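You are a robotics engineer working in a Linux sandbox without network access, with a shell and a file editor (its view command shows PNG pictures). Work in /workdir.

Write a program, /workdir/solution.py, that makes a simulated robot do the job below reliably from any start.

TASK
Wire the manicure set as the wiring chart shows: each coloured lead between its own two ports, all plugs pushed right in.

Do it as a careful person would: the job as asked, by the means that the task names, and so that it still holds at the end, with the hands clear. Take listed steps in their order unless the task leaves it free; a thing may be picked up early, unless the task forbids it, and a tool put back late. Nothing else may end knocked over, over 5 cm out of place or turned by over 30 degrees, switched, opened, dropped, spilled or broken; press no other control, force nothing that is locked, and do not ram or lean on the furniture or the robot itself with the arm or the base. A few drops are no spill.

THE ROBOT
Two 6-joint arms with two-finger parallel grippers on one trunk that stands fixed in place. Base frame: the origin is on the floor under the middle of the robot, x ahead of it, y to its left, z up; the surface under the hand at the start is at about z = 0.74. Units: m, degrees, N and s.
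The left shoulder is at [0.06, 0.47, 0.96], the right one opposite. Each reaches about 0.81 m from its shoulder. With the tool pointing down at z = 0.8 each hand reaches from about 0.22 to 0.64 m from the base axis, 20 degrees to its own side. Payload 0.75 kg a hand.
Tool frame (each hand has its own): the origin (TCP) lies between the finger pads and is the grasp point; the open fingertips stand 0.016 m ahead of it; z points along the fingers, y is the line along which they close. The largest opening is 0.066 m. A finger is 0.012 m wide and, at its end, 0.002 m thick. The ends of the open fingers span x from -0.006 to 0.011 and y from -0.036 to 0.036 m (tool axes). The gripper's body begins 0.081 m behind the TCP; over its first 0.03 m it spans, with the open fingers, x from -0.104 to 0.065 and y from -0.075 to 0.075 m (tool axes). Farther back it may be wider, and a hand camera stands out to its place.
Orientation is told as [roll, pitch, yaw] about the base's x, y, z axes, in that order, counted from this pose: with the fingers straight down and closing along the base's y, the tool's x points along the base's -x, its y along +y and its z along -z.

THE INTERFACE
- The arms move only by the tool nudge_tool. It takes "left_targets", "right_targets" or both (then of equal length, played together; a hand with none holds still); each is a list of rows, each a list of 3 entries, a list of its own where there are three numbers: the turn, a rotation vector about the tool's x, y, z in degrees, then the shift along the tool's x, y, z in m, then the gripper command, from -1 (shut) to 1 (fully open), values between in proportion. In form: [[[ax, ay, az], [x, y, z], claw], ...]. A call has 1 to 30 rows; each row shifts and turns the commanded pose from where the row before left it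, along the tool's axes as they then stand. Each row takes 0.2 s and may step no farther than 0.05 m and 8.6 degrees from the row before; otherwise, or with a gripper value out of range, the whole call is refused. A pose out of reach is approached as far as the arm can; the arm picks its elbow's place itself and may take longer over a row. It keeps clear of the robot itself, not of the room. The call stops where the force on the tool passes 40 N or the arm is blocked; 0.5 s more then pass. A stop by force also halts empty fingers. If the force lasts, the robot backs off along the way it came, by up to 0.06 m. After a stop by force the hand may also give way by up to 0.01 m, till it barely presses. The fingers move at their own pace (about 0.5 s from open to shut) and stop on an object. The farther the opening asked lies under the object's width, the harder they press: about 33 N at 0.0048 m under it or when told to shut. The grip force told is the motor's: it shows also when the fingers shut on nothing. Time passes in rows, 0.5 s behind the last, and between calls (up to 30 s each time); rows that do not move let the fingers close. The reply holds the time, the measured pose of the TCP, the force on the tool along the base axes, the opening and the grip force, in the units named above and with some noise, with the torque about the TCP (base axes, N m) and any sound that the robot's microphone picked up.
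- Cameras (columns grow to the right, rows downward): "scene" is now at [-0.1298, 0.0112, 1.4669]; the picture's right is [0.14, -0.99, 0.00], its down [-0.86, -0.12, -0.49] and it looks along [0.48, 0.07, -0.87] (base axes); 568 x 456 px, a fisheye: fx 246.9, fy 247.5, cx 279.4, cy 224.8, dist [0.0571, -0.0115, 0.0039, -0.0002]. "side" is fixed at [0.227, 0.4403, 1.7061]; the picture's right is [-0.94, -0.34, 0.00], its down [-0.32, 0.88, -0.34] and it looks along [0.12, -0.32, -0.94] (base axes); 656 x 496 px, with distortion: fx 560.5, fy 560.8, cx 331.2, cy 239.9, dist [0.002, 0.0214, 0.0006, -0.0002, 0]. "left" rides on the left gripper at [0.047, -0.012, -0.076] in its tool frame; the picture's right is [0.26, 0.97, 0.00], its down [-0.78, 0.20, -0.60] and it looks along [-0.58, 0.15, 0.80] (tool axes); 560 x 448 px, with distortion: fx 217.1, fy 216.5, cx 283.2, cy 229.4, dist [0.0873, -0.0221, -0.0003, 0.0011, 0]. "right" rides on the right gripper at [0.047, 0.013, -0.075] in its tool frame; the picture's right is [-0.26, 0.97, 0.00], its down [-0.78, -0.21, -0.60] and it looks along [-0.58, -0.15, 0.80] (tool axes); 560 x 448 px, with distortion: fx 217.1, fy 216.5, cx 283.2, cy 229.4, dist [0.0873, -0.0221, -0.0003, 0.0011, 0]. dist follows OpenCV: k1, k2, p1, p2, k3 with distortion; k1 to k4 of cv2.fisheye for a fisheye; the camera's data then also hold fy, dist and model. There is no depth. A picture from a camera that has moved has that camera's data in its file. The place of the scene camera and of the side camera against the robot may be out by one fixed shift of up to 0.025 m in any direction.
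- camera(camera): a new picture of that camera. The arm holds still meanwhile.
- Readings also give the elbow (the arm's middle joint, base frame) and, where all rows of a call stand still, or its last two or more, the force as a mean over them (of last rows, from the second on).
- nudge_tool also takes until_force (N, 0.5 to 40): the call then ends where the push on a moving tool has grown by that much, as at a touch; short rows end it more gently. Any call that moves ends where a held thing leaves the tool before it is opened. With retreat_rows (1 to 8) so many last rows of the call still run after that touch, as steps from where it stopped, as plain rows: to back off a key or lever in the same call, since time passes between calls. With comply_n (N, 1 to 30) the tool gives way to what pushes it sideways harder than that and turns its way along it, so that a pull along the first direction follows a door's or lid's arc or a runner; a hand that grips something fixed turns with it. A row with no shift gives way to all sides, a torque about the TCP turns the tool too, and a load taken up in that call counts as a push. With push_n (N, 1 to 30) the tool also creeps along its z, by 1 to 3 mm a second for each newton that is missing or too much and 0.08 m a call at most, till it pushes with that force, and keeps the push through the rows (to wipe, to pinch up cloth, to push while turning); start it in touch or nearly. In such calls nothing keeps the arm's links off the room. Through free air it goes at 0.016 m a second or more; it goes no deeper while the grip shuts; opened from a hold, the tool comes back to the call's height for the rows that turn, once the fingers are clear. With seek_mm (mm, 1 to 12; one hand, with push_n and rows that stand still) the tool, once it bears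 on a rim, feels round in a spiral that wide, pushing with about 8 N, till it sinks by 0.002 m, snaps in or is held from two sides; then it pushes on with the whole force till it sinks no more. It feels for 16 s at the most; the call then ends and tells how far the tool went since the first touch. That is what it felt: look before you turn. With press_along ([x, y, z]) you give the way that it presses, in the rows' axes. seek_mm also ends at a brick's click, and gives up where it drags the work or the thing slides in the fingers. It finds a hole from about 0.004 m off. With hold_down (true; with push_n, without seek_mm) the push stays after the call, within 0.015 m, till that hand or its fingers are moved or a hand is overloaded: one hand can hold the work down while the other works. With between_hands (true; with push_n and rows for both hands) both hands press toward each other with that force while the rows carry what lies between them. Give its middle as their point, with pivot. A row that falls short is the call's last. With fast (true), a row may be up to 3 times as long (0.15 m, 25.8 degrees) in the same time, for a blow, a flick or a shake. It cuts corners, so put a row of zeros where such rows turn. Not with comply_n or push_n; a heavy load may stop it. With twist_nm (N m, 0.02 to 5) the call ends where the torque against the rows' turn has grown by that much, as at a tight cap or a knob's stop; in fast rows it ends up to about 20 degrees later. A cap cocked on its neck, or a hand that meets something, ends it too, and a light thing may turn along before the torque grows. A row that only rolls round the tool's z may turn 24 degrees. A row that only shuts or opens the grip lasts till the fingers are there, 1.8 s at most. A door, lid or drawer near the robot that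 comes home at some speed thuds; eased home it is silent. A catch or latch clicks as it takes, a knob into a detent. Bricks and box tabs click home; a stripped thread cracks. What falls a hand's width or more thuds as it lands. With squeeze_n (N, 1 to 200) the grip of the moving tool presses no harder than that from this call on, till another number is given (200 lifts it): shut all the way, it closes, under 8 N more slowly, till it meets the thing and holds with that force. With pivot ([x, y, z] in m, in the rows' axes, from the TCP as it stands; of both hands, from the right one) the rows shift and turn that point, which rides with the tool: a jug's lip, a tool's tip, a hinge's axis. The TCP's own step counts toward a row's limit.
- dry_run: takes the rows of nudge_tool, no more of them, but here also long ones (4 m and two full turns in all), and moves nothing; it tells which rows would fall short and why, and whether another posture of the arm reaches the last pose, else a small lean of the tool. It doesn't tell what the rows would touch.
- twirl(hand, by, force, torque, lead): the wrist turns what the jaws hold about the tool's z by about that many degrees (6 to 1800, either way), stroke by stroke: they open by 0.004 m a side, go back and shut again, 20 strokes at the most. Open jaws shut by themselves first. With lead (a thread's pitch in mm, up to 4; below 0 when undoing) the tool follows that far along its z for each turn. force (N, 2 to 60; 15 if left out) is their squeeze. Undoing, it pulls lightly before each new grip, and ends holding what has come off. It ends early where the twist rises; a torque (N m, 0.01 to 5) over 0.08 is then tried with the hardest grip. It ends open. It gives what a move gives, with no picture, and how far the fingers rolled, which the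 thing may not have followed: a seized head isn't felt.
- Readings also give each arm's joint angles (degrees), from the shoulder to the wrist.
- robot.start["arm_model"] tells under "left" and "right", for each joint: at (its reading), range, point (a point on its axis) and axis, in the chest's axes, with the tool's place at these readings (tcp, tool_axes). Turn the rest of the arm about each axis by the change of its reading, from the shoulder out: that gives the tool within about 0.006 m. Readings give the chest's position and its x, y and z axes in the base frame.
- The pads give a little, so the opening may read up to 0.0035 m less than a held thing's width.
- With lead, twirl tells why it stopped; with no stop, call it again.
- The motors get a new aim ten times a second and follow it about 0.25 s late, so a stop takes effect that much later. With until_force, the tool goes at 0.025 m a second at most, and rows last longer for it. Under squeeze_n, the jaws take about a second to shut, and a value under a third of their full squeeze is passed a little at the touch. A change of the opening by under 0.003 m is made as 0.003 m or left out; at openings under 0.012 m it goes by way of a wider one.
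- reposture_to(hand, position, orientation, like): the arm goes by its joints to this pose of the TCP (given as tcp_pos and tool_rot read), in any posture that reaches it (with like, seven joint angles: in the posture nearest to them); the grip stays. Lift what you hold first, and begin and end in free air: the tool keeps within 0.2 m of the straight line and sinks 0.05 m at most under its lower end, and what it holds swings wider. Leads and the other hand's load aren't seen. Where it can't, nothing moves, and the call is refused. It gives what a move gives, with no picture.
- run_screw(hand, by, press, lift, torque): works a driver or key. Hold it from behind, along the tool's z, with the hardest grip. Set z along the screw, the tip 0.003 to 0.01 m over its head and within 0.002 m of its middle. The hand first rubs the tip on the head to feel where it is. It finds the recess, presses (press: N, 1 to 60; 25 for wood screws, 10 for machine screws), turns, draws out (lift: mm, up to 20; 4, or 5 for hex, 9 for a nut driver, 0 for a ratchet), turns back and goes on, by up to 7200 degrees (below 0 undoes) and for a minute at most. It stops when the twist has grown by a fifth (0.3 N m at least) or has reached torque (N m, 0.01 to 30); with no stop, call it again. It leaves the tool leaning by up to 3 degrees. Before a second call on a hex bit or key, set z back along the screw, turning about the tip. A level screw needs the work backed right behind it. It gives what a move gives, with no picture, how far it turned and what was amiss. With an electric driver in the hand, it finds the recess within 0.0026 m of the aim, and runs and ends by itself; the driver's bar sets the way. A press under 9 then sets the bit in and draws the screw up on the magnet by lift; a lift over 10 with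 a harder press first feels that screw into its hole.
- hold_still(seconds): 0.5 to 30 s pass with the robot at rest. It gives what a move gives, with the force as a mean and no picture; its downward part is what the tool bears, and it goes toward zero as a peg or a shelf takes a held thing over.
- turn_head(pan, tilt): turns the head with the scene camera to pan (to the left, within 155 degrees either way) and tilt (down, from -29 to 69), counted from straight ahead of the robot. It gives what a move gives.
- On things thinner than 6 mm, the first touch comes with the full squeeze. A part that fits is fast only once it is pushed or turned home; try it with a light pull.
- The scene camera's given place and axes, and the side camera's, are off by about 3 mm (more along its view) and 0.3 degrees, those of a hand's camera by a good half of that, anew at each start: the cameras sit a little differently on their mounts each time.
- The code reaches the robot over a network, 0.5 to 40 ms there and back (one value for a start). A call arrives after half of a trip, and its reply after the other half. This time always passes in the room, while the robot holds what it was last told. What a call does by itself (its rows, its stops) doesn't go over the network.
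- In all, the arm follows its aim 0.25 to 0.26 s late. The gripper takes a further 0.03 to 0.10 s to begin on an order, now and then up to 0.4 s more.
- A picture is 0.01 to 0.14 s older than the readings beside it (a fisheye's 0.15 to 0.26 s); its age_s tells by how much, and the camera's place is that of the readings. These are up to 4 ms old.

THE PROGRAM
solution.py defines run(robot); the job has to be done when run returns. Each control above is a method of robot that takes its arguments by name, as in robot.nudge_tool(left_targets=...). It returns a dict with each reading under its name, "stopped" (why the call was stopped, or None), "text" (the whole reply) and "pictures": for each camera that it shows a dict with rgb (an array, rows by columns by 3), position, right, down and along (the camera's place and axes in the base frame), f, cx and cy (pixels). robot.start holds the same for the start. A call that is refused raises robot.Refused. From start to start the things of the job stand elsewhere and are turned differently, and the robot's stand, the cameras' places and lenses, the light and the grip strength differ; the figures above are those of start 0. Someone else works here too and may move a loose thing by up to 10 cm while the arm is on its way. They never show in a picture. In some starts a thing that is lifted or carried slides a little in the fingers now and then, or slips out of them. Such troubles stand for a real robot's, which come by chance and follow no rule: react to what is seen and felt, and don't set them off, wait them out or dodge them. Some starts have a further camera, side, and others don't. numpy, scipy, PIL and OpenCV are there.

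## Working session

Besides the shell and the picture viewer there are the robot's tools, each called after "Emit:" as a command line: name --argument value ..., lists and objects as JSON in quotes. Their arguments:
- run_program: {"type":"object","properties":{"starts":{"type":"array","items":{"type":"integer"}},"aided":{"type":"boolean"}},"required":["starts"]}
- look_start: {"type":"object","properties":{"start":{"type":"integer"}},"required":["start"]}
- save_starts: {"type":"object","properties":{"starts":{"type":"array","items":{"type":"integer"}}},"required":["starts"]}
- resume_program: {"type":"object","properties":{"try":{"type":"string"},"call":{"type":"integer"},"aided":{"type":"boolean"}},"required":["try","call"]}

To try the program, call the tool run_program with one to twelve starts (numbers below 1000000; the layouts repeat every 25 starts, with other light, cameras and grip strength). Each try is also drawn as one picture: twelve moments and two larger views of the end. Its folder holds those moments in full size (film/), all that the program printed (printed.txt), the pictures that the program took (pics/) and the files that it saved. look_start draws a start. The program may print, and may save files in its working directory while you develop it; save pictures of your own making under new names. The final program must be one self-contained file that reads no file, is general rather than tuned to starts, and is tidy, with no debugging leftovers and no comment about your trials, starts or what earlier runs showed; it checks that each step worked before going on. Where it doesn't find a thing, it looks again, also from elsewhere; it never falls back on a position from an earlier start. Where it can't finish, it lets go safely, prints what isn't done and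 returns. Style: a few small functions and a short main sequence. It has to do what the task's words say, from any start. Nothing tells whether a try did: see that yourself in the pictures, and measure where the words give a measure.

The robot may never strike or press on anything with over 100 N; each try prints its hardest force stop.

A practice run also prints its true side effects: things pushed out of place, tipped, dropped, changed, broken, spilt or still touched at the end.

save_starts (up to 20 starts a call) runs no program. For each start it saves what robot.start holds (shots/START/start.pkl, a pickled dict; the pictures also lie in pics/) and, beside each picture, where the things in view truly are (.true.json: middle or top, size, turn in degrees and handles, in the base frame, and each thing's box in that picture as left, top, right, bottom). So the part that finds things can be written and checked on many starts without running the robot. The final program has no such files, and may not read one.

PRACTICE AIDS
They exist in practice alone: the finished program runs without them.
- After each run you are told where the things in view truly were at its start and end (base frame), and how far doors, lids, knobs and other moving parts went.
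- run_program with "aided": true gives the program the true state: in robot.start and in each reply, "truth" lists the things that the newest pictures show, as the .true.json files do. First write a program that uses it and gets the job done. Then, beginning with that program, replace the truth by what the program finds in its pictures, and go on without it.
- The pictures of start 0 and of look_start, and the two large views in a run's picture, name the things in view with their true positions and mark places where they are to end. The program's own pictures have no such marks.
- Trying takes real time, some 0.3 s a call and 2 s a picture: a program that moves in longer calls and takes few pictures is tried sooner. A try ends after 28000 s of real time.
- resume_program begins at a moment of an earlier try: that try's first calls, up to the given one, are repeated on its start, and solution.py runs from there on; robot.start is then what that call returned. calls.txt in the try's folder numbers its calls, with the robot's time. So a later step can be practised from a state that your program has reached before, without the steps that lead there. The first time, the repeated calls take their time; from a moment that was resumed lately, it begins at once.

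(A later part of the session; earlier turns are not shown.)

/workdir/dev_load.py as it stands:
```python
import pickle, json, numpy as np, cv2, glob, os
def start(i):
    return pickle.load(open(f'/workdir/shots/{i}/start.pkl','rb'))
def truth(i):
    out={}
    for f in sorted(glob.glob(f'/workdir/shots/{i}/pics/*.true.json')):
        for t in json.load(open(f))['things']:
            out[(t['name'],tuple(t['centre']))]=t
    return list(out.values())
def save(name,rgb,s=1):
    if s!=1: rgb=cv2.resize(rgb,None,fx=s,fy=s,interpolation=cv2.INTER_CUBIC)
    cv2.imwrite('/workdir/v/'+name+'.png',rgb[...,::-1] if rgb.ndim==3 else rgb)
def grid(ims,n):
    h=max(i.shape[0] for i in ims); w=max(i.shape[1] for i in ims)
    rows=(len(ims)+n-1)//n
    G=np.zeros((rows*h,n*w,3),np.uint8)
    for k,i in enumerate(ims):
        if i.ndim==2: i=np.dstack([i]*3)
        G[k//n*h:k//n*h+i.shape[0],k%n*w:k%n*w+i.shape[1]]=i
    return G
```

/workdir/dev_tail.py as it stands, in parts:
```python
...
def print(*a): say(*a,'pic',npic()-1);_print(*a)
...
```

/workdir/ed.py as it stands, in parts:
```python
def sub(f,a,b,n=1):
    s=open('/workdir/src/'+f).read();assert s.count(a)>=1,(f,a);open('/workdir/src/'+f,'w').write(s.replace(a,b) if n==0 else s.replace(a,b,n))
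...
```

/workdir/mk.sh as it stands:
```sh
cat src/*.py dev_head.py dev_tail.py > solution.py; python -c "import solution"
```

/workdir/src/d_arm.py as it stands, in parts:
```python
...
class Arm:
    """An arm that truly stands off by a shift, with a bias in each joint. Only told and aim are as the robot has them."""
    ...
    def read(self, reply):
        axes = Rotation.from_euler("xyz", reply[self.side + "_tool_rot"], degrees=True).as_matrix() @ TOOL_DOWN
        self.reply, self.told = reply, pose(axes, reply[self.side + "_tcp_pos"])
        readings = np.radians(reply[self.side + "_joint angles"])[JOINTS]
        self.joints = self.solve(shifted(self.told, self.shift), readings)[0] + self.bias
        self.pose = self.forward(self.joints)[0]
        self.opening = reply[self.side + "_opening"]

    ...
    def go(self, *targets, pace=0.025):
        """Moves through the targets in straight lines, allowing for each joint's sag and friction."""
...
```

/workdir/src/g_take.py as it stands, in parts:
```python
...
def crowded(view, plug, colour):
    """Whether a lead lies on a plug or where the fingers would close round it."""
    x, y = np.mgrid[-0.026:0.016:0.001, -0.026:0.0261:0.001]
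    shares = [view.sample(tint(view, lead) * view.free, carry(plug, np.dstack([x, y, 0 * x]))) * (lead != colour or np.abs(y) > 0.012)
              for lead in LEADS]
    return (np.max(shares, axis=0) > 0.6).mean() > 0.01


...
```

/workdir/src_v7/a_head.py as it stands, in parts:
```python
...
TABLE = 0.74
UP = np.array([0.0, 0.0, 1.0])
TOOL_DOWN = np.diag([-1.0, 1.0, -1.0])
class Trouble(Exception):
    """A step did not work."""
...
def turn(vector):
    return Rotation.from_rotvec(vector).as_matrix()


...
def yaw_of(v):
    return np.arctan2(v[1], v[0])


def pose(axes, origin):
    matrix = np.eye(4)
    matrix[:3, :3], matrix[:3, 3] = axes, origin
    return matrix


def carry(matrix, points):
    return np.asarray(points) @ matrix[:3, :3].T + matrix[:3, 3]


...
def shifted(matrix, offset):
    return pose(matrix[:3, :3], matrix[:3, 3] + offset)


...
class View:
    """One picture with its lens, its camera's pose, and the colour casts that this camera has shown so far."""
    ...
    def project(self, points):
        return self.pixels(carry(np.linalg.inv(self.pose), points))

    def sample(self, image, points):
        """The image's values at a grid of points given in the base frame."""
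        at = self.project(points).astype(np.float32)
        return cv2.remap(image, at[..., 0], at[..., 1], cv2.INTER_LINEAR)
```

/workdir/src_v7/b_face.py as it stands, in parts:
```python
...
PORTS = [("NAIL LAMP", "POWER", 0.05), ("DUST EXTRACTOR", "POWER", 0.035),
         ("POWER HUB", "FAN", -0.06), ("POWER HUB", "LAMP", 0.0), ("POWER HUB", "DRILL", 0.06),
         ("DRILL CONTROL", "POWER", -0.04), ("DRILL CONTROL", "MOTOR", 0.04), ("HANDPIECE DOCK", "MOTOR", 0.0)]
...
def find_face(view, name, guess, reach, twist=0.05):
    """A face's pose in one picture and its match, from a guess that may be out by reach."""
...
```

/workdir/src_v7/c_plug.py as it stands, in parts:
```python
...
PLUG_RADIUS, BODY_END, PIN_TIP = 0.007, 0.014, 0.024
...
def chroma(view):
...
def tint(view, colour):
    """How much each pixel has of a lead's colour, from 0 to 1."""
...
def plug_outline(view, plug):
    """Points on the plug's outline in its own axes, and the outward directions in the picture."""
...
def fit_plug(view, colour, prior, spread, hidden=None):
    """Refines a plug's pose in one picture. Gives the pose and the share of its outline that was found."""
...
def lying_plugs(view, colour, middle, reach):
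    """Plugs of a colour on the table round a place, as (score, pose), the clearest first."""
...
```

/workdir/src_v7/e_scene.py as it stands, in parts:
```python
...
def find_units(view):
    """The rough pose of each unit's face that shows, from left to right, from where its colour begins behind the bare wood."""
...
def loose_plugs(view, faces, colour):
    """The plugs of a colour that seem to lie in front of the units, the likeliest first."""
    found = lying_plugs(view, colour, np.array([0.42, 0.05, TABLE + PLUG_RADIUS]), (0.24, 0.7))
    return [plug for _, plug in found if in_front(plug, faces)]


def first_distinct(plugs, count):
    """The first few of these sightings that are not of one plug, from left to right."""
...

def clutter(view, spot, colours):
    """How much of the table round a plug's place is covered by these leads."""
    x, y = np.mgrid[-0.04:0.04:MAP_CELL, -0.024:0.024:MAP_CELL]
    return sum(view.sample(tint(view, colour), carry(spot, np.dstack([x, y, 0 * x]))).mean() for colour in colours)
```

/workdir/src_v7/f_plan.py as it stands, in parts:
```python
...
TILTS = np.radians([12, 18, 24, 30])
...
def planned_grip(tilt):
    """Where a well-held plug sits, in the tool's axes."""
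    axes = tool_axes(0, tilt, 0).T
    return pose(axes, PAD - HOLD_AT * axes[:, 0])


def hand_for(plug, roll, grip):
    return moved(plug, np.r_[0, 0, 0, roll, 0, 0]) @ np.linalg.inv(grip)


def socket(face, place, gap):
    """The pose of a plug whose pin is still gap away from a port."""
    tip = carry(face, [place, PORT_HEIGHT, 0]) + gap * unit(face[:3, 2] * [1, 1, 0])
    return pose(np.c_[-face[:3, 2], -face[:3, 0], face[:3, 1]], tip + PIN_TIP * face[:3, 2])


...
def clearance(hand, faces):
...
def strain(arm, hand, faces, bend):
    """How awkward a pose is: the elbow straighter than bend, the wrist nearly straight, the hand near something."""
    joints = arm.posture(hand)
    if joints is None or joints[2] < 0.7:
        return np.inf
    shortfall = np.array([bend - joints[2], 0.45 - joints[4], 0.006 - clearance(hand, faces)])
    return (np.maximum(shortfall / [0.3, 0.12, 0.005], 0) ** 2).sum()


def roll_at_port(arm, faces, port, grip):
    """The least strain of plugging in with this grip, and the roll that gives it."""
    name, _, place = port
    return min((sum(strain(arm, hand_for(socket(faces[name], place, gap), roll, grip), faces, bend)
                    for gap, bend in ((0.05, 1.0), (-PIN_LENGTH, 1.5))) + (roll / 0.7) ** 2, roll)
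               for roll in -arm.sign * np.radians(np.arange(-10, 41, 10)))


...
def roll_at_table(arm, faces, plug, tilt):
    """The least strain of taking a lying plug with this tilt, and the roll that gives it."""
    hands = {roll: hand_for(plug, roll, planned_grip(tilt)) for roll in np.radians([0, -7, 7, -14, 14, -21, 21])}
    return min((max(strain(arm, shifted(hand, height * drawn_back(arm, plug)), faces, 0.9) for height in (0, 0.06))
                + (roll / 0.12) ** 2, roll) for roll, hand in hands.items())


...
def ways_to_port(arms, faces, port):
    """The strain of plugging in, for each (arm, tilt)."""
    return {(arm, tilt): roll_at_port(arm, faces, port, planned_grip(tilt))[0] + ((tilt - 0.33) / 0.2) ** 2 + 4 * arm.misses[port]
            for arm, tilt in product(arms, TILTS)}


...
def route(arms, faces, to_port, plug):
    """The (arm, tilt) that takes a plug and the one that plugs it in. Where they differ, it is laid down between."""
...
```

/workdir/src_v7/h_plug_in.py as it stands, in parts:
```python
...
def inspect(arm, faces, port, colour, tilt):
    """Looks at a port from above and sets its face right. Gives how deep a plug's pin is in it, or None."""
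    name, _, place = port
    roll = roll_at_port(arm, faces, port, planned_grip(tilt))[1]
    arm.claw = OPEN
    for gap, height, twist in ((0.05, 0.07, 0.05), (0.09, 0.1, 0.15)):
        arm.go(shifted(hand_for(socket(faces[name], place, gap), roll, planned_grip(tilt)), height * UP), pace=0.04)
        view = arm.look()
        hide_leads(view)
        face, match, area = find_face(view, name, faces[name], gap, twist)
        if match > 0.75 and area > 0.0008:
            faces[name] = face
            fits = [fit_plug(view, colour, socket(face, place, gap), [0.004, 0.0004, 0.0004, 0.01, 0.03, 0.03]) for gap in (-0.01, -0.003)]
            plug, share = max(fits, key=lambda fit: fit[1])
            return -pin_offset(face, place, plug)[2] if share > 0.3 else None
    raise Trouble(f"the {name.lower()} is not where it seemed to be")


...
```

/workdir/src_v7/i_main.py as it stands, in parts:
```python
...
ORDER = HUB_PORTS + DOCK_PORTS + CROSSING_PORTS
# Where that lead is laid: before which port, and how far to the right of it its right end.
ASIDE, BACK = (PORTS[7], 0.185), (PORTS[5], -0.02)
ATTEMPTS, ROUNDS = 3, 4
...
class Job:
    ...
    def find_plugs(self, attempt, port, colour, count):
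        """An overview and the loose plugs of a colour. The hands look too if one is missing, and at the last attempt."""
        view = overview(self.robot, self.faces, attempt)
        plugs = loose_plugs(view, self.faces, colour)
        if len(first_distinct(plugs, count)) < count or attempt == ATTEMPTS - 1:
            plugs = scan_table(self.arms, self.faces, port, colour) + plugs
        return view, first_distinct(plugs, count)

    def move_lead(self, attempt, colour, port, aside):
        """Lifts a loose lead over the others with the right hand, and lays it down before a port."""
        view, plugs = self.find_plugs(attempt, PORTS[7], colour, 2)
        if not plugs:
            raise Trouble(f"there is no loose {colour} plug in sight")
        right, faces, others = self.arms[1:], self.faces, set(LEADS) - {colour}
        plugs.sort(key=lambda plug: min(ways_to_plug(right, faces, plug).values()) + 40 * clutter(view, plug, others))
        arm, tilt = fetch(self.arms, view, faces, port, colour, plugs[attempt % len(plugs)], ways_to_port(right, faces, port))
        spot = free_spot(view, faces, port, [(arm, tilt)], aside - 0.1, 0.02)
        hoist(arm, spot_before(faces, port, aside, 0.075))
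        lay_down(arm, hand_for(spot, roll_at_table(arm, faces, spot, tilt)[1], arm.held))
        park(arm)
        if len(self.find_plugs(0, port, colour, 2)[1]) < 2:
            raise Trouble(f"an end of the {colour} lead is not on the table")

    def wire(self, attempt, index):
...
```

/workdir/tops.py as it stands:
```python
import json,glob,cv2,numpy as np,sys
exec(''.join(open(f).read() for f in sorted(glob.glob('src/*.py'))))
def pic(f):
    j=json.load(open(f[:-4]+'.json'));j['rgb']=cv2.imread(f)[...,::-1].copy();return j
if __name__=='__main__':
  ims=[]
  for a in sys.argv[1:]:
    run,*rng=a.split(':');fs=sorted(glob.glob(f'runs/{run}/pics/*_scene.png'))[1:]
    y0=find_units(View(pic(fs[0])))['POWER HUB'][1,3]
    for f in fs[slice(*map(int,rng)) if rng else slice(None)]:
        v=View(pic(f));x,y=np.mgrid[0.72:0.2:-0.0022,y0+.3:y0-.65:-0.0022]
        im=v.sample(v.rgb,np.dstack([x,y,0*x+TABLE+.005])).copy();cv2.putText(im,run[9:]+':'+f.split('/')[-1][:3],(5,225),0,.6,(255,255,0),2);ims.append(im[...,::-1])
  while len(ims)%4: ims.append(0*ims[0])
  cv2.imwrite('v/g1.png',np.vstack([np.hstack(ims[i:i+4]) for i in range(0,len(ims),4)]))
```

View /workdir/v/m1.png

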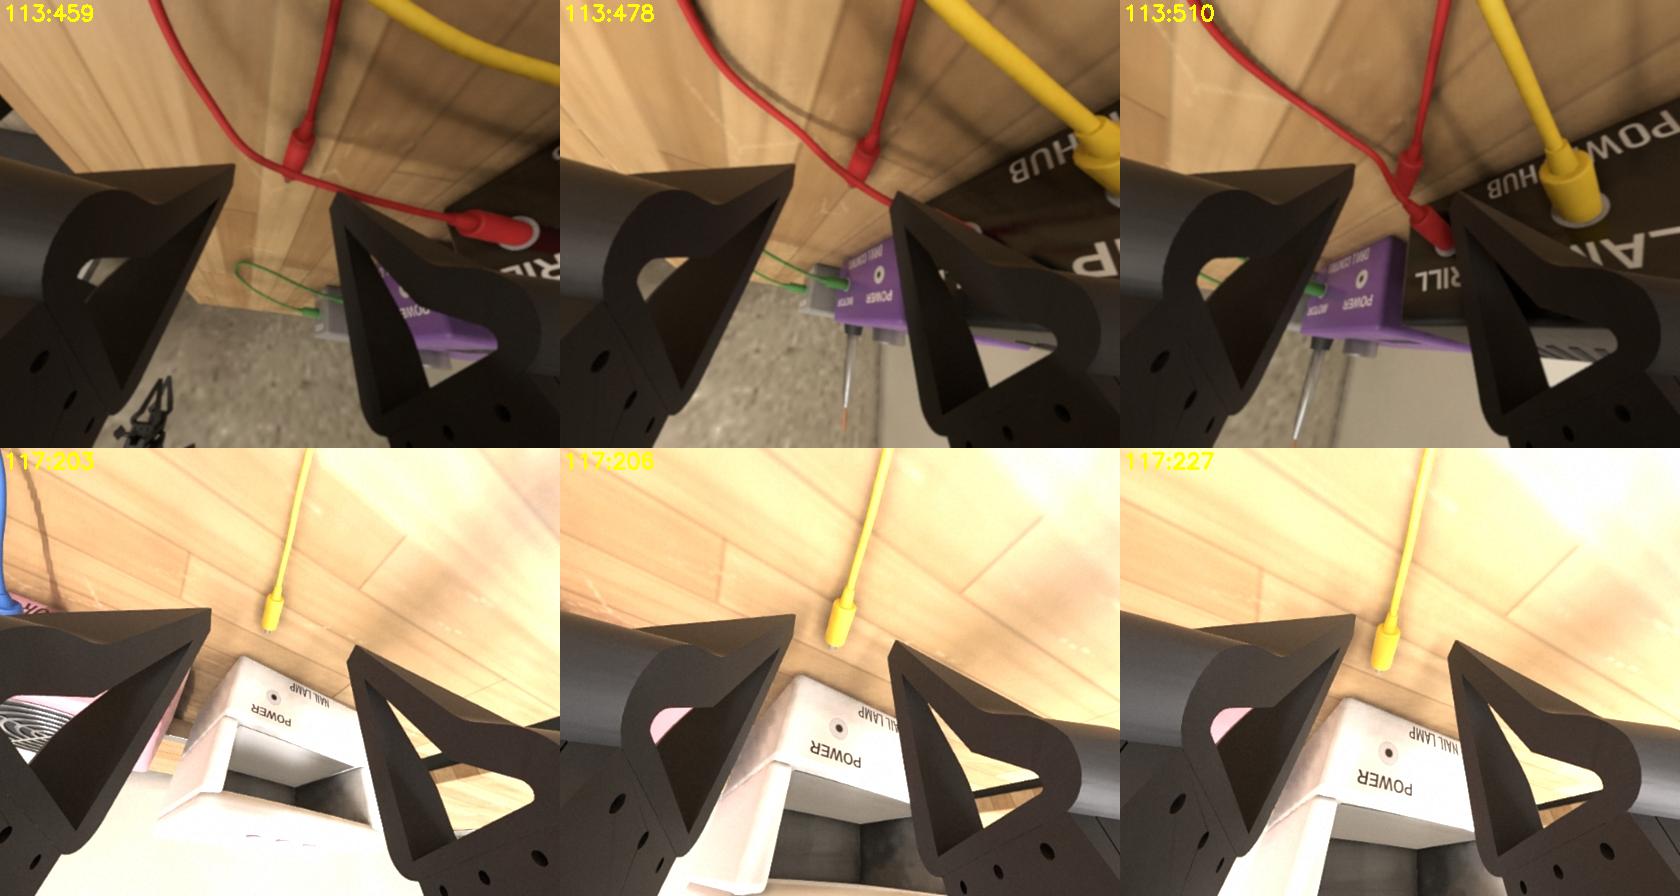

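View /workdir/v/g1.png

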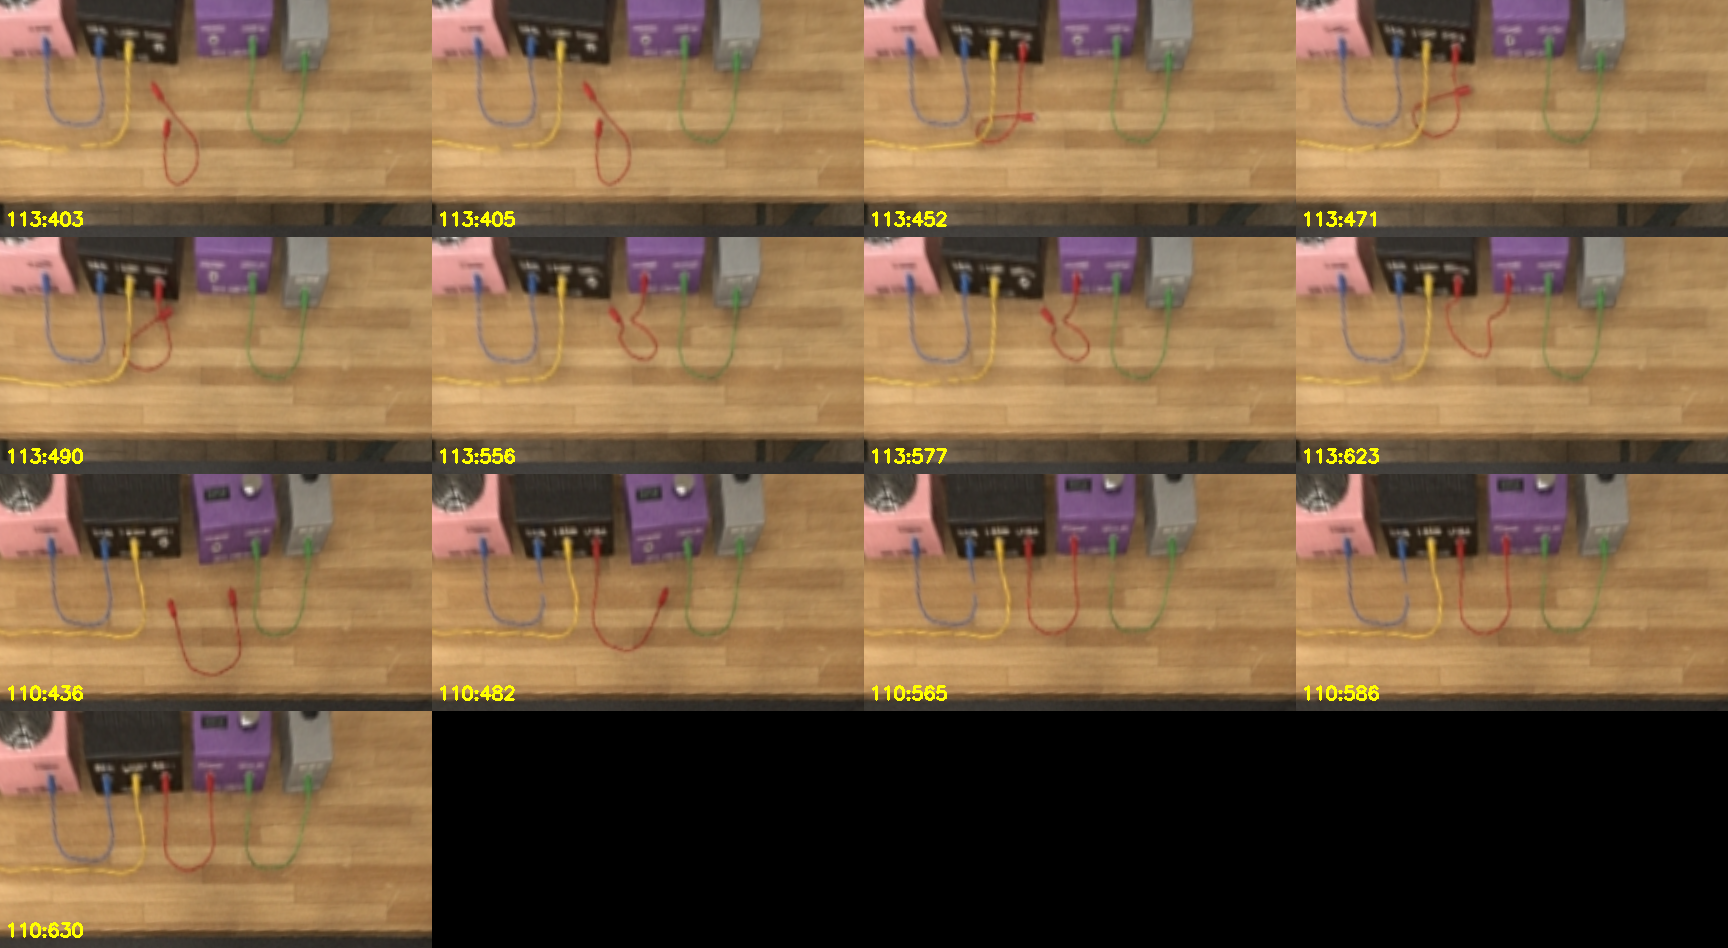

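```bash
cd /workdir; sed -n 200,235p runs/030_start117/calls.txt | cut -c1-150 | tr '\n' ';'; cat > t28.py <<'E'
from tops import *
ims=[]
casts=[]
for f in sorted(glob.glob('runs/030_start117/pics/*_left.png')):
    k=int(f.split('/')[-1][:3])
    if k>227: break
    v=View(pic(f),casts);chroma(v)
    if k in (203,206,224,227):
        mid=v.pose[:3,3]+v.pose[:3,2]*0.1;mid[2]=TABLE+PLUG_RADIUS
        ps=lying_plugs(v,'yellow',mid,(0.09,0.09))
        im=cv2.resize(v.rgb[100:250,200:350],None,fx=3,fy=3);t=cv2.resize(np.uint8(255*tint(v,'yellow'))[100:250,200:350],None,fx=3,fy=3)
        for s,p in ps[:1]:
            q,sh=fit_plug(v,'yellow',p,[0.01,0.01,0.002,0.01,0.04,0.15]);print(k,round(float(s),2),round(sh,2),q[:3,3].round(4),np.degrees(yaw_of(q[:3,0])).round(0),crowded(v,q,'yellow'),v.pose[:3,3])
            for x in v.project(carry(q,plug_outline(v,q)[0])): cv2.circle(im,tuple(np.int32((x-[200,100]+.5)*3)),1,(0,0,255),-1)
        ims.append(np.vstack([im[...,::-1],np.dstack([t]*3)]))
cv2.imwrite('v/m.png',np.hstack(ims))
E
python t28.py
```

```text
200 195.4 s camera;201 196.6 s nudge_tool;202 197.9 s nudge_tool;203 199.1 s nudge_tool;204 200.2 s nudge_tool;205 200.2 s camera;206 201.5 s nudge_tool;207 202.2 s nudge_tool;208 203.2 s nudge_tool;209 203.2 s camera;210 204.6 s nudge_tool;211 204.6 s camera;212 205.7 s nudge_tool;213 205.7 s camera;214 206.9 s nudge_tool;215 206.9 s camera;216 207.9 s nudge_tool;217 207.9 s camera;218 208.9 s nudge_tool;219 208.9 s camera;220 209.8 s nudge_tool;221 210.6 s nudge_tool;222 211.3 s nudge_tool;223 212.0 s nudge_tool;224 212.0 s camera;225 213.1 s nudge_tool;226 213.8 s nudge_tool;227 214.5 s nudge_tool;228 215.3 s nudge_tool;229 215.3 s camera;230 216.3 s nudge_tool;231 217.1 s nudge_tool;232 217.8 s nudge_tool;233 218.5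 s nudge_tool;234 219.5 s nudge_tool;235 219.6 s camera;203 0.79 0.78 [0.4787 0.4548 0.7479] 14.0 False [0.3751 0.4203 0.9141]
206 0.73 0.61 [0.4786 0.455  0.7477] 14.0 False [0.3999 0.4223 0.8672]
224 0.87 0.78 [0.479  0.455  0.7478] 15.0 False [0.3714 0.4248 0.9044]
227 0.93 0.77 [0.4787 0.4547 0.7476] 14.0 False [0.3942 0.4253 0.856 ]
```

View /workdir/v/m.png

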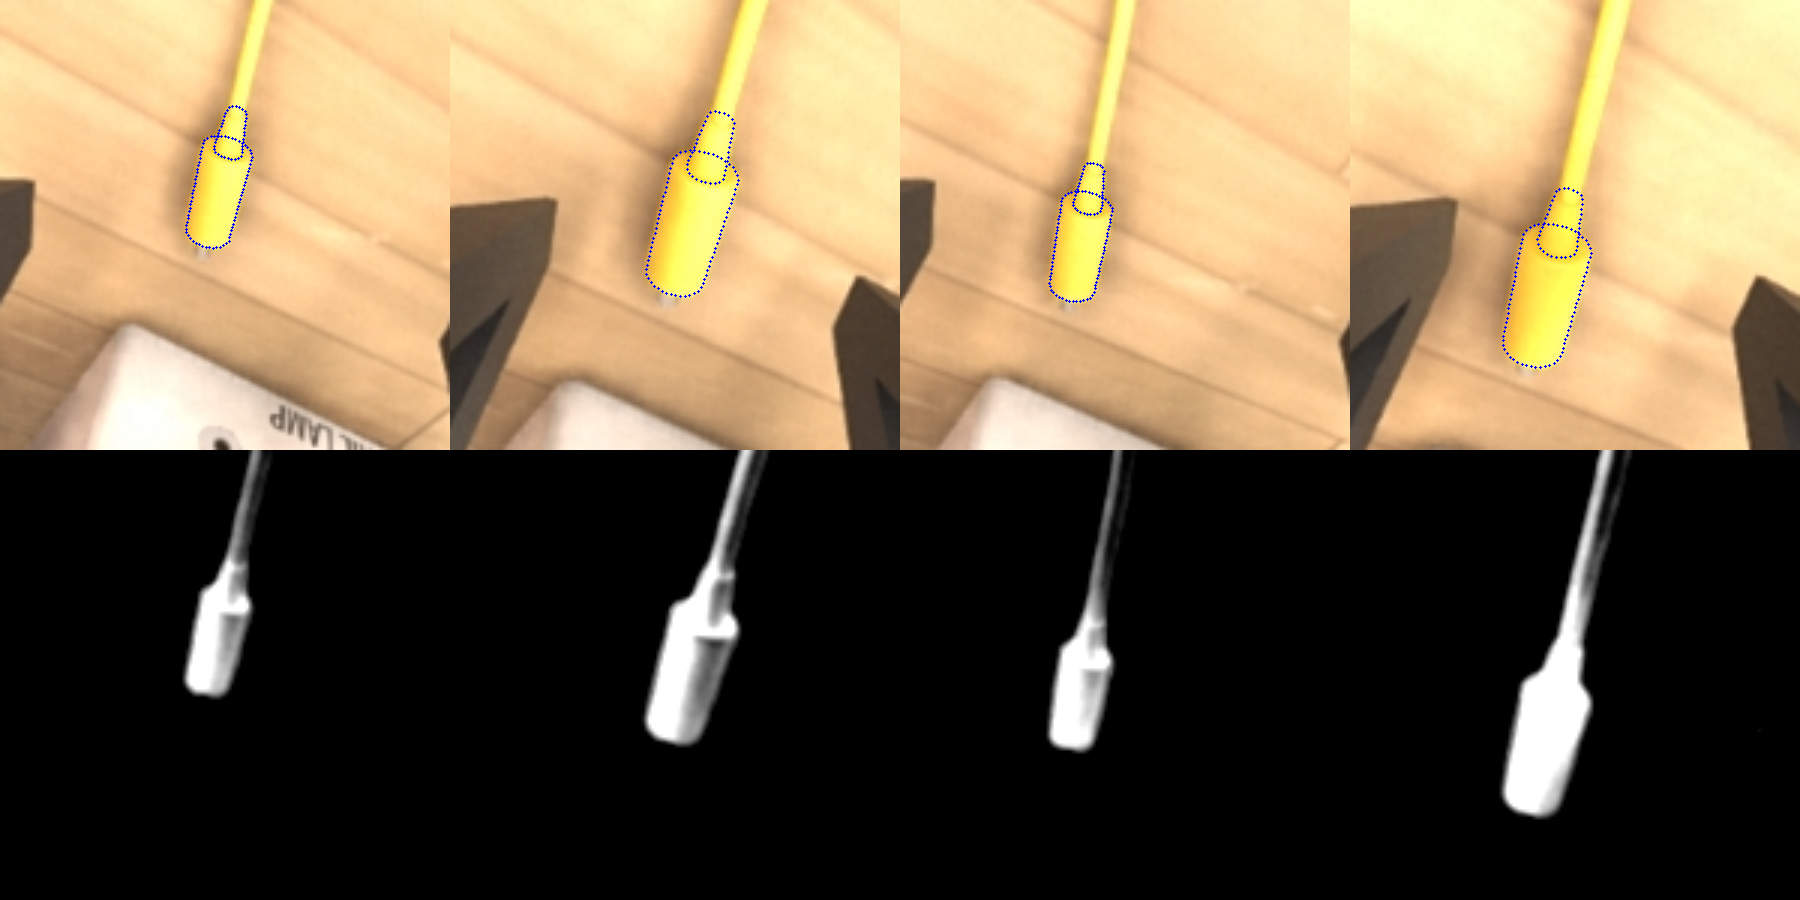

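```bash
cd /workdir; cat > t29.py <<'E'
from tops import *
np.set_printoptions(precision=4,suppress=True)
cam=pose(Rotation.from_matrix(np.array([[0.26,0.97,0],[-0.78,0.2,-0.6],[-0.58,0.15,0.8]]).T).as_matrix(),[0.047,-0.012,-0.076])
faces=find_units(View(pic('runs/030_start117/pics/199_scene.png')));print(faces['NAIL LAMP'][:3,3])
plug=pose(turn(UP*np.radians(14)),[0.4787,0.4548,0.747])
for k in (201,203,206,222,224,227):
    v=View(pic(f'runs/030_start117/pics/{k}_left.png'));v.free[300:]=0
    f,m,a=find_face(v,'NAIL LAMP',faces['NAIL LAMP'],0.04,0.1)
    tool=v.pose@np.linalg.inv(cam);e=Rotation.from_matrix(tool[:3,:3]@TOOL_DOWN).as_euler('ZXY',degrees=True)
    print(k,'face',f[:3,3],'yaw %.1f m %.2f'%(np.degrees(yaw_of(-f[:3,2])),m),'tool',tool[:3,3],e.round(0),'clear',[round(clearance(hand_for(plug,0,planned_grip(t)),{'NAIL LAMP':f}),4) for t in TILTS])
E
python t29.py; sed -n 180,200p runs/030_start117/calls.txt | cut -c1-150 | tr '\n' ';'
```

```text
[0.57  0.572 0.744]
201 face [0.5544 0.5459 0.7446] yaw -5.7 m 0.94 tool [0.4704 0.5005 0.8622] [ -3.  10. -13.] clear [np.float64(0.0013), np.float64(0.0075), np.float64(0.0121), np.float64(0.0199)]
203 face [0.5536 0.5446 0.7452] yaw -5.8 m 0.94 tool [0.4331 0.4474 0.8506] [ 14.  -0. -13.] clear [np.float64(0.0011), np.float64(0.0067), np.float64(0.0114), np.float64(0.0198)]
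206 face [0.5575 0.5477 0.7423] yaw -4.6 m 0.76 tool [0.4576 0.4497 0.8036] [ 15.  -0. -13.] clear [np.float64(0.0057), np.float64(0.0098), np.float64(0.0141), np.float64(0.0199)]
222 face [0.554  0.5452 0.7448] yaw -6.0 m 0.95 tool [0.4624 0.5023 0.8482] [ -4.  11. -10.] clear [np.float64(0.0012), np.float64(0.0069), np.float64(0.0116), np.float64(0.0197)]
224 face [0.5534 0.5441 0.7461] yaw -6.0 m 0.94 tool [0.4263 0.452  0.8382] [ 14.   1. -10.] clear [np.float64(0.0003), np.float64(0.0065), np.float64(0.0112), np.float64(0.0187)]
227 face [0.555  0.5452 0.7445] yaw -5.1 m 0.92 tool [0.4489 0.4529 0.7898] [ 14.   1. -10.] clear [np.float64(0.0017), np.float64(0.0058), np.float64(0.0102), np.float64(0.0199)]
180 172.1 s nudge_tool;181 172.1 s camera;182 173.6 s nudge_tool;183 174.9 s nudge_tool;184 176.0 s nudge_tool;185 177.5 s nudge_tool;186 178.9 s nudge_tool;187 179.8 s nudge_tool;188 180.9 s nudge_tool;189 182.1 s nudge_tool;190 183.2 s nudge_tool;191 185.1 s nudge_tool;192 186.3 s turn_head;193 186.3 s camera;194 190.6 s nudge_tool;195 190.7 s camera;196 193.3 s nudge_tool;197 193.4 s camera;198 194.4 s nudge_tool;199 195.3 s nudge_tool;200 195.4 s camera;
```

```bash
cd /workdir; cat > land.py <<'E'
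from tops import *
ims=[]
for d in sorted(sum((glob.glob('runs/'+a) for a in sys.argv[1:]),[])):
    fs=sorted(glob.glob(d+'/pics/*_scene.png'),key=lambda f:int(f.split('/')[-1].split('_')[0]))[1:];ks=[int(f.split('/')[-1].split('_')[0]) for f in fs]
    y0=find_units(View(pic(fs[0])))['POWER HUB'][1,3]
    idx=[i for i in range(len(ks)-1) if ks[i+1]==ks[i]+2]
    for i in ([idx[0]-1]+idx[:1]+idx[-1:] if idx else []):
        v=View(pic(fs[i]));x,y=np.mgrid[0.62:0.22:-0.0033,y0+.06:y0-.6:-0.0033]
        im=v.sample(v.rgb,np.dstack([x,y,0*x+TABLE+.005])).copy();cv2.putText(im,d[14:]+':%d'%ks[i],(3,116),0,.45,(255,255,0),1);ims.append(im[:121,:199,::-1])
while len(ims)%9: ims.append(0*ims[0])
cv2.imwrite('v/g1.png',np.vstack([np.hstack(ims[i:i+9]) for i in range(0,len(ims),9)]))
E
python land.py '029_*' '030_*'
```

```text
(no output)
```

View /workdir/v/g1.png

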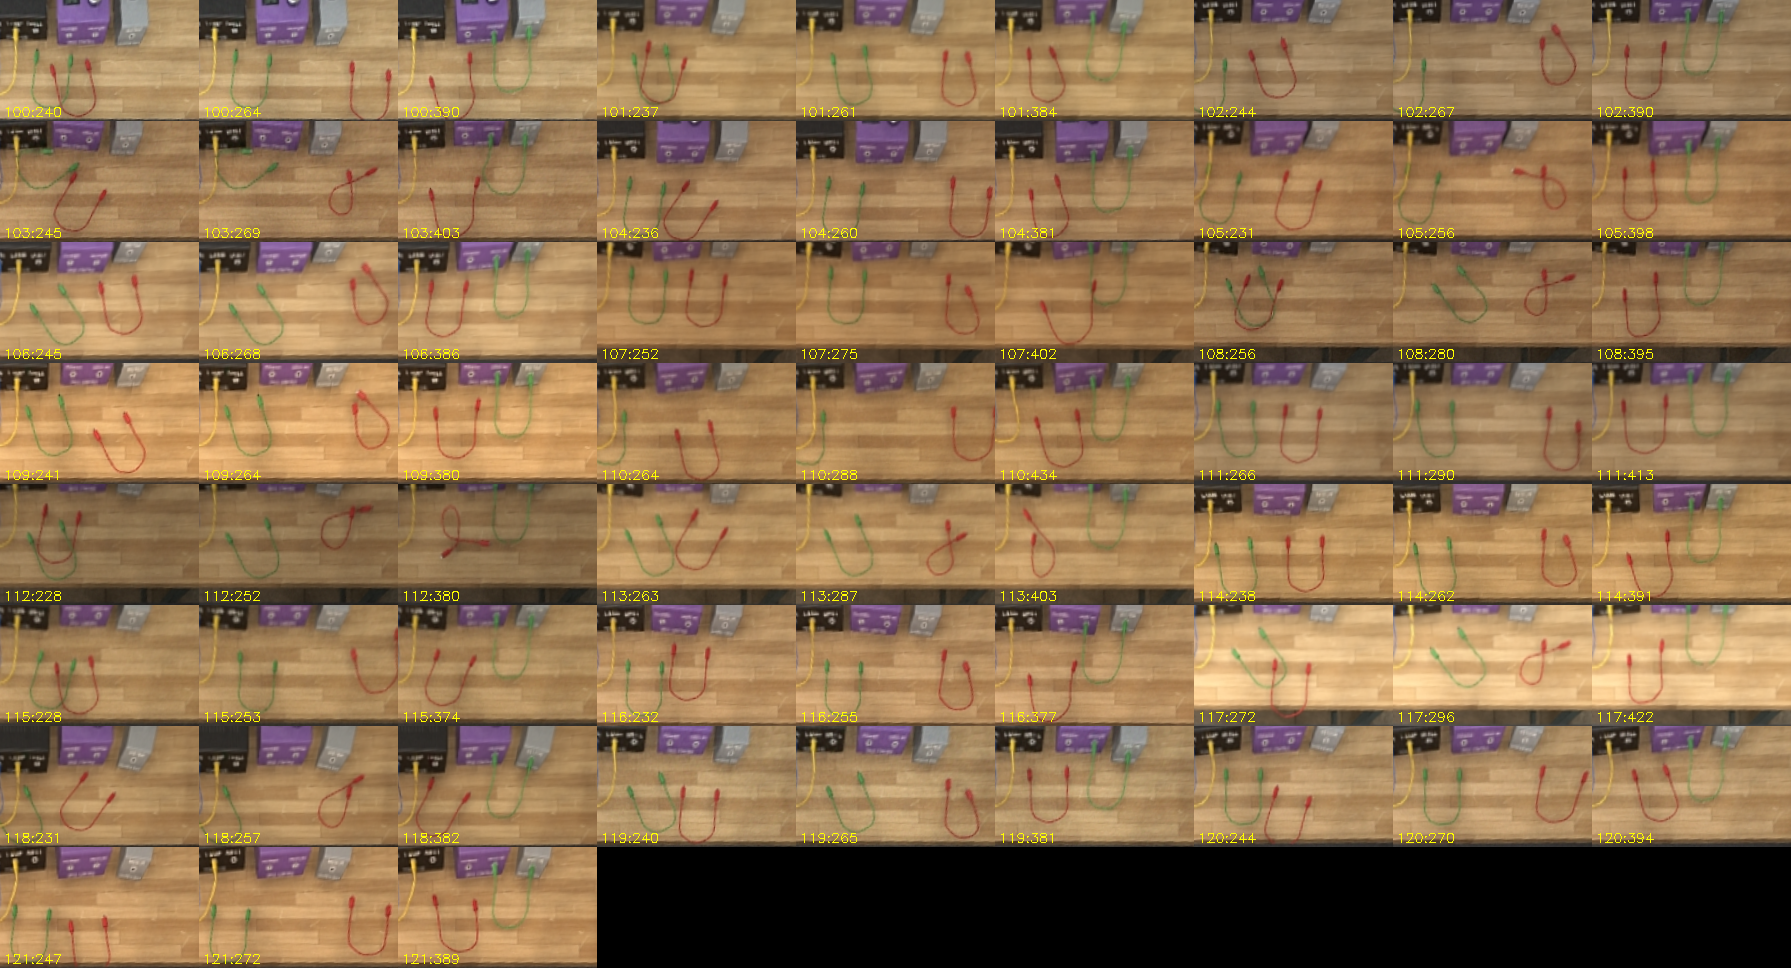

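```bash
cd /workdir; cp -r src src_v8; python - <<'E'
from ed import *
sub('h_plug_in.py','''    for gap, height, twist in ((0.05, 0.07, 0.05), (0.09, 0.1, 0.15)):
        arm.go(shifted(hand_for(socket(faces[name], place, gap), roll''','''    for aim, gap, height, twist in ((place, 0.05, 0.07, 0.05), (place / 3, 0.09, 0.1, 0.15)):
        arm.go(shifted(hand_for(socket(faces[name], aim, gap), roll''')
sub('e_scene.py','''def clutter(''','''def lie_open(left, right):
    """Whether a lead's two plugs lie side by side and point ahead."""
    return left[1, 3] - right[1, 3] > 0.045 and min(left[0, 0], right[0, 0]) > 0.6


def clutter(''')
sub('i_main.py','''# Where that lead is laid: before which port, and how far to the right of it its right end.
ASIDE, BACK = (PORTS[7], 0.185), (PORTS[5], -0.02)''','''# Where that lead is laid: before which port, how far to the right of it its right end, and whether it has to lie open.
ASIDE, BACK = (PORTS[7], 0.185, False), (PORTS[5], -0.02, True)''')
sub('i_main.py','def move_lead(self, attempt, colour, port, aside):','def move_lead(self, attempt, colour, port, aside, untwisted):')
sub('i_main.py','plugs[attempt % len(plugs)]','plugs[-1 if attempt == ATTEMPTS - 1 else 0]')
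sub('i_main.py','''        if len(self.find_plugs(0, port, colour, 2)[1]) < 2:
            raise Trouble(f"an end of the {colour} lead is not on the table")
''','''        _, plugs = self.find_plugs(0, port, colour, 2)
        if len(plugs) < 2:
            raise Trouble(f"an end of the {colour} lead is not on the table")
        if untwisted and not lie_open(*plugs):
            raise Trouble(f"the {colour} lead has come down twisted")
''')
E
cat > t30.py <<'E'
from tops import *
for d in sorted(glob.glob('runs/029_*')+glob.glob('runs/030_*')):
    fs=sorted(glob.glob(d+'/pics/*_scene.png'))[1:];ks=[int(f.split('/')[-1].split('_')[0]) for f in fs]
    i=[i for i in range(len(ks)-1) if ks[i+1]==ks[i]+2][-1]
    v=View(pic(fs[i]));faces=find_units(v);ps=first_distinct(loose_plugs(v,faces,'red'),2)
    print(d[14:],lie_open(*ps),round((ps[0]-ps[1])[1,3],3),[round(np.degrees(yaw_of(p[:3,0]))) for p in ps],end=' | ')
E
python t30.py; sed -n 1,25p lib.py; cat dev_inject.py | head -40
```

```text
100 True 0.126 [15, -7] | 101 True 0.078 [7, 22] | 102 True 0.122 [-7, -7] | 103 True 0.152 [15, -15] | 104 True 0.086 [7, 15] | 105 True 0.094 [0, 0] | 106 True 0.114 [-7, -7] | 107 True 0.168 [22, 0] | 108 True 0.102 [7, 0] | 109 True 0.14 [7, -7] | 110 True 0.132 [15, 7] | 111 True 0.14 [7, -7] | 112 False 0.126 [128, -98] | 113 False 0.022 [30, -7] | 114 True 0.126 [15, 0] | 115 True 0.116 [-22, -22] | 116 True 0.146 [7, -15] | 117 True 0.108 [7, -7] | 118 True 0.116 [-22, -38] | 119 True 0.124 [7, 0] | 120 True 0.102 [15, 22] | 121 True 0.132 [15, 7] | import glob
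exec(''.join(open(f).read() for f in sorted(glob.glob('/workdir/src/*.py'))))
np.set_printoptions(precision=2,suppress=True,linewidth=170)
from dev_load import *
def true_plug(t):
    a=np.radians(t['yaw']+90);R=Rotation.from_euler('ZY',[a,-np.radians(t['tilt']-90)]).as_matrix()
    return pose(R,np.array(t['centre']))
def true_face(t):
    f=heading(np.radians(t['yaw']+90));return pose(np.array([[f[1],-f[0],0],UP,-f]).T,np.array([*t['centre'][:2],.744])-.075*f)
def draw_plug(view,plug,colour,box=None,s=5):
    pts,n=plug_outline(view,plug);pl=view.project(carry(plug,pts));o,c=colour_edges(view,colour,pl,n,2)
    c0=view.project(plug[:3,3]).astype(int)-[40,55]
    M=np.array([[-s,0,s*(c0[0]+80)],[0,-s,s*(c0[1]+100)]],float)
    im=cv2.warpAffine(view.rgb,M,(80*s,100*s),flags=cv2.INTER_CUBIC);im=np.uint8(255*(im/255.)**.7)
    f=lambda p:tuple(np.int32(np.round(M[:,:2]@p+M[:,2])))
    for p,nn,oo,cc in zip(pl,n,o,c):
        cv2.circle(im,f(p),1,(255,255,255),-1)
        if cc: cv2.circle(im,f(p+nn*oo),1,(255,0,255),-1)
    cv2.circle(im,f(view.project(carry(plug,[PIN_TIP,0,0]))),2,(0,255,255),-1)
    return im

# ---- fault injection (development only)
INJ={}
def drop(arm,why):
    say(' INJECT drop',why,npic());z=[[0,0,0],[0,0,0]]
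    arm.read(arm.robot.nudge_tool(**{arm.side+'_targets':[z+[-0.2]]*7+[z+[-1]]*4}))
_run2=run
def run(robot):
    g=np.random.default_rng(int(abs(robot.start['right_tcp_pos'][1])*1e5))
    p=g.permutation(np.arange(1,8))
    INJ.update(g=g,hoist=int(g.integers(1,8)),n=0,drop={0:int(g.integers(3,7)),int(p[0]):int(g.integers(1,7)),int(p[1]):int(g.integers(1,7))},plug={int(p[2]),int(p[3])},unit={int(p[4])})
    _run2(robot)
_hh=held_high
def held_high(arm,place,h):
    if INJ['n']==INJ['hoist'] and INJ['n']%4: drop(arm,'hoist %d'%INJ['n'])
    INJ['n']+=1;return _hh(arm,place,h)
_look2=Insertion.look
def _l(s,*a):
    i=PORTS.index(s.port)
    if i in INJ['drop']:
        INJ['drop'][i]-=1
        if INJ['drop'][i]==0: drop(s.arm,'gap %.0f'%(s.offset()[2]*1e3))
    return _look2(s,*a)
Insertion.look=_l
_wp2=wire_port
def wire_port(arms,view,faces,port,colour,plug,w):
    i=PORTS.index(port);g=INJ['g']
    if i in INJ['plug'] and plug is not None:
        INJ['plug'].remove(i);d=heading(g.uniform(0,6.3))*g.uniform(.05,.1);plug=shifted(moved(plug,np.r_[0,0,0,0,0,g.uniform(-.4,.4)]),d);say(' INJECT plug',i,d*1e3)
    if i in INJ['unit']:
        INJ['unit'].remove(i);d=heading(g.uniform(-1.5,1.5))*g.uniform(.05,.1);faces[port[0]]=shifted(faces[port[0]],d);say(' INJECT unit',i,d*1e3)
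    return _wp2(arms,view,faces,port,colour,plug,w)
```

```bash
cd /workdir; cat > t31.py <<'E'
import glob
src=''.join(open(f).read() for f in sorted(glob.glob('/workdir/src/*.py')));assert '0.006 - clearance' in src
exec(src.replace('0.006 - clearance','MARGIN - clearance'))
from dev_load import *
for n in range(25):
    class R: start=start(n)
    arms=[Arm(R,'left'),Arm(R,'right')];v=View(R.start['pictures']['scene']);faces=find_units(v)
    d=glob.glob(f'runs/0[23][09]_start{100+n}')
    if d:
        from tops import pic
        v=View(pic(sorted(glob.glob(d[0]+'/pics/*_scene.png'))[1]));faces=find_units(v)
    else: continue
    out=[]
    for c,ports in (('yellow',(0,3)),('blue',(1,2)),('green',(6,7))):
        for i,p in zip(ports,first_distinct(loose_plugs(v,faces,c),2)):
            r=[]
            for MARGIN in (0.006,0.01):
                (a,t),(b,u)=route(arms,faces,ways_to_port(arms,faces,PORTS[i]),p);roll=roll_at_table(a,faces,p,t)[1];rp=roll_at_port(b,faces,PORTS[i],planned_grip(u))[1]
                r.append('%s%d%s/r%d'%(a.side[0],round(np.degrees(t)),'' if (a,t)==(b,u) else '>%s%d'%(b.side[0],round(np.degrees(u))),round(np.degrees(rp))));r.append(round(1e3*clearance(hand_for(p,roll,planned_grip(t)),faces)))
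            if r[0]!=r[2] or r[1]<8: out.append((i,*r))
    if out: print(n,out)
E
time python t31.py
```

```text
0 [(0, 'l12/r10', 8, 'l12/r0', 10)]
1 [(0, 'l12/r10', 34, 'l0>l18/r10', 32), (3, 'l18/r-20', 36, 'l24/r-10', 30)]
2 [(6, 'l12>r18/r10', 40, 'l12>r24/r0', 40)]
3 [(6, 'l12>r18/r10', 34, 'l12>r24/r10', 34)]
4 [(0, 'l12/r10', 34, 'l30/r-20', 16), (3, 'l18/r-10', 36, 'l18/r0', 36)]
5 [(0, 'l18/r10', 1, 'l18/r10', 6)]
6 [(0, 'l12/r10', 34, 'l30/r-20', 16)]
7 [(0, 'l12/r10', 28, 'l18/r0', 30), (3, 'l12/r-10', -2, 'l0>l24/r-10', 11)]
9 [(0, 'l12/r10', 34, 'l0>l18/r10', 37)]
10 [(0, 'l12/r10', 34, 'l18/r10', 30), (3, 'l18/r-10', 32, 'l24/r-10', 30), (6, 'l12>r18/r10', 40, 'l12>r24/r0', 40)]
11 [(3, 'l18/r-30', 36, 'l24/r-20', 30)]
12 [(0, 'l18/r0', 7, 'l18/r0', 7), (3, 'l18/r-20', 36, 'l24/r-10', 30), (6, 'l12>r18/r40', 40, 'l12>r24/r20', 40)]
14 [(0, 'l18/r0', -1, 'l30/r-20', 12)]
15 [(0, 'l18/r10', 30, 'l30/r-20', 16)]
16 [(3, 'l0>l24/r-10', 4, 'l-12>l24/r-10', 21)]
17 [(0, 'l18/r0', 6, 'l18/r0', 6)]
18 [(0, 'l24/r10', 5, 'l30/r10', 16)]
20 [(0, 'l12/r10', 34, 'l18/r10', 30)]
real	5m46.513s
user	5m41.305s
sys	0m2.197s
```

```bash
cd /workdir; sh mk.sh; echo built
```

```text
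built
```

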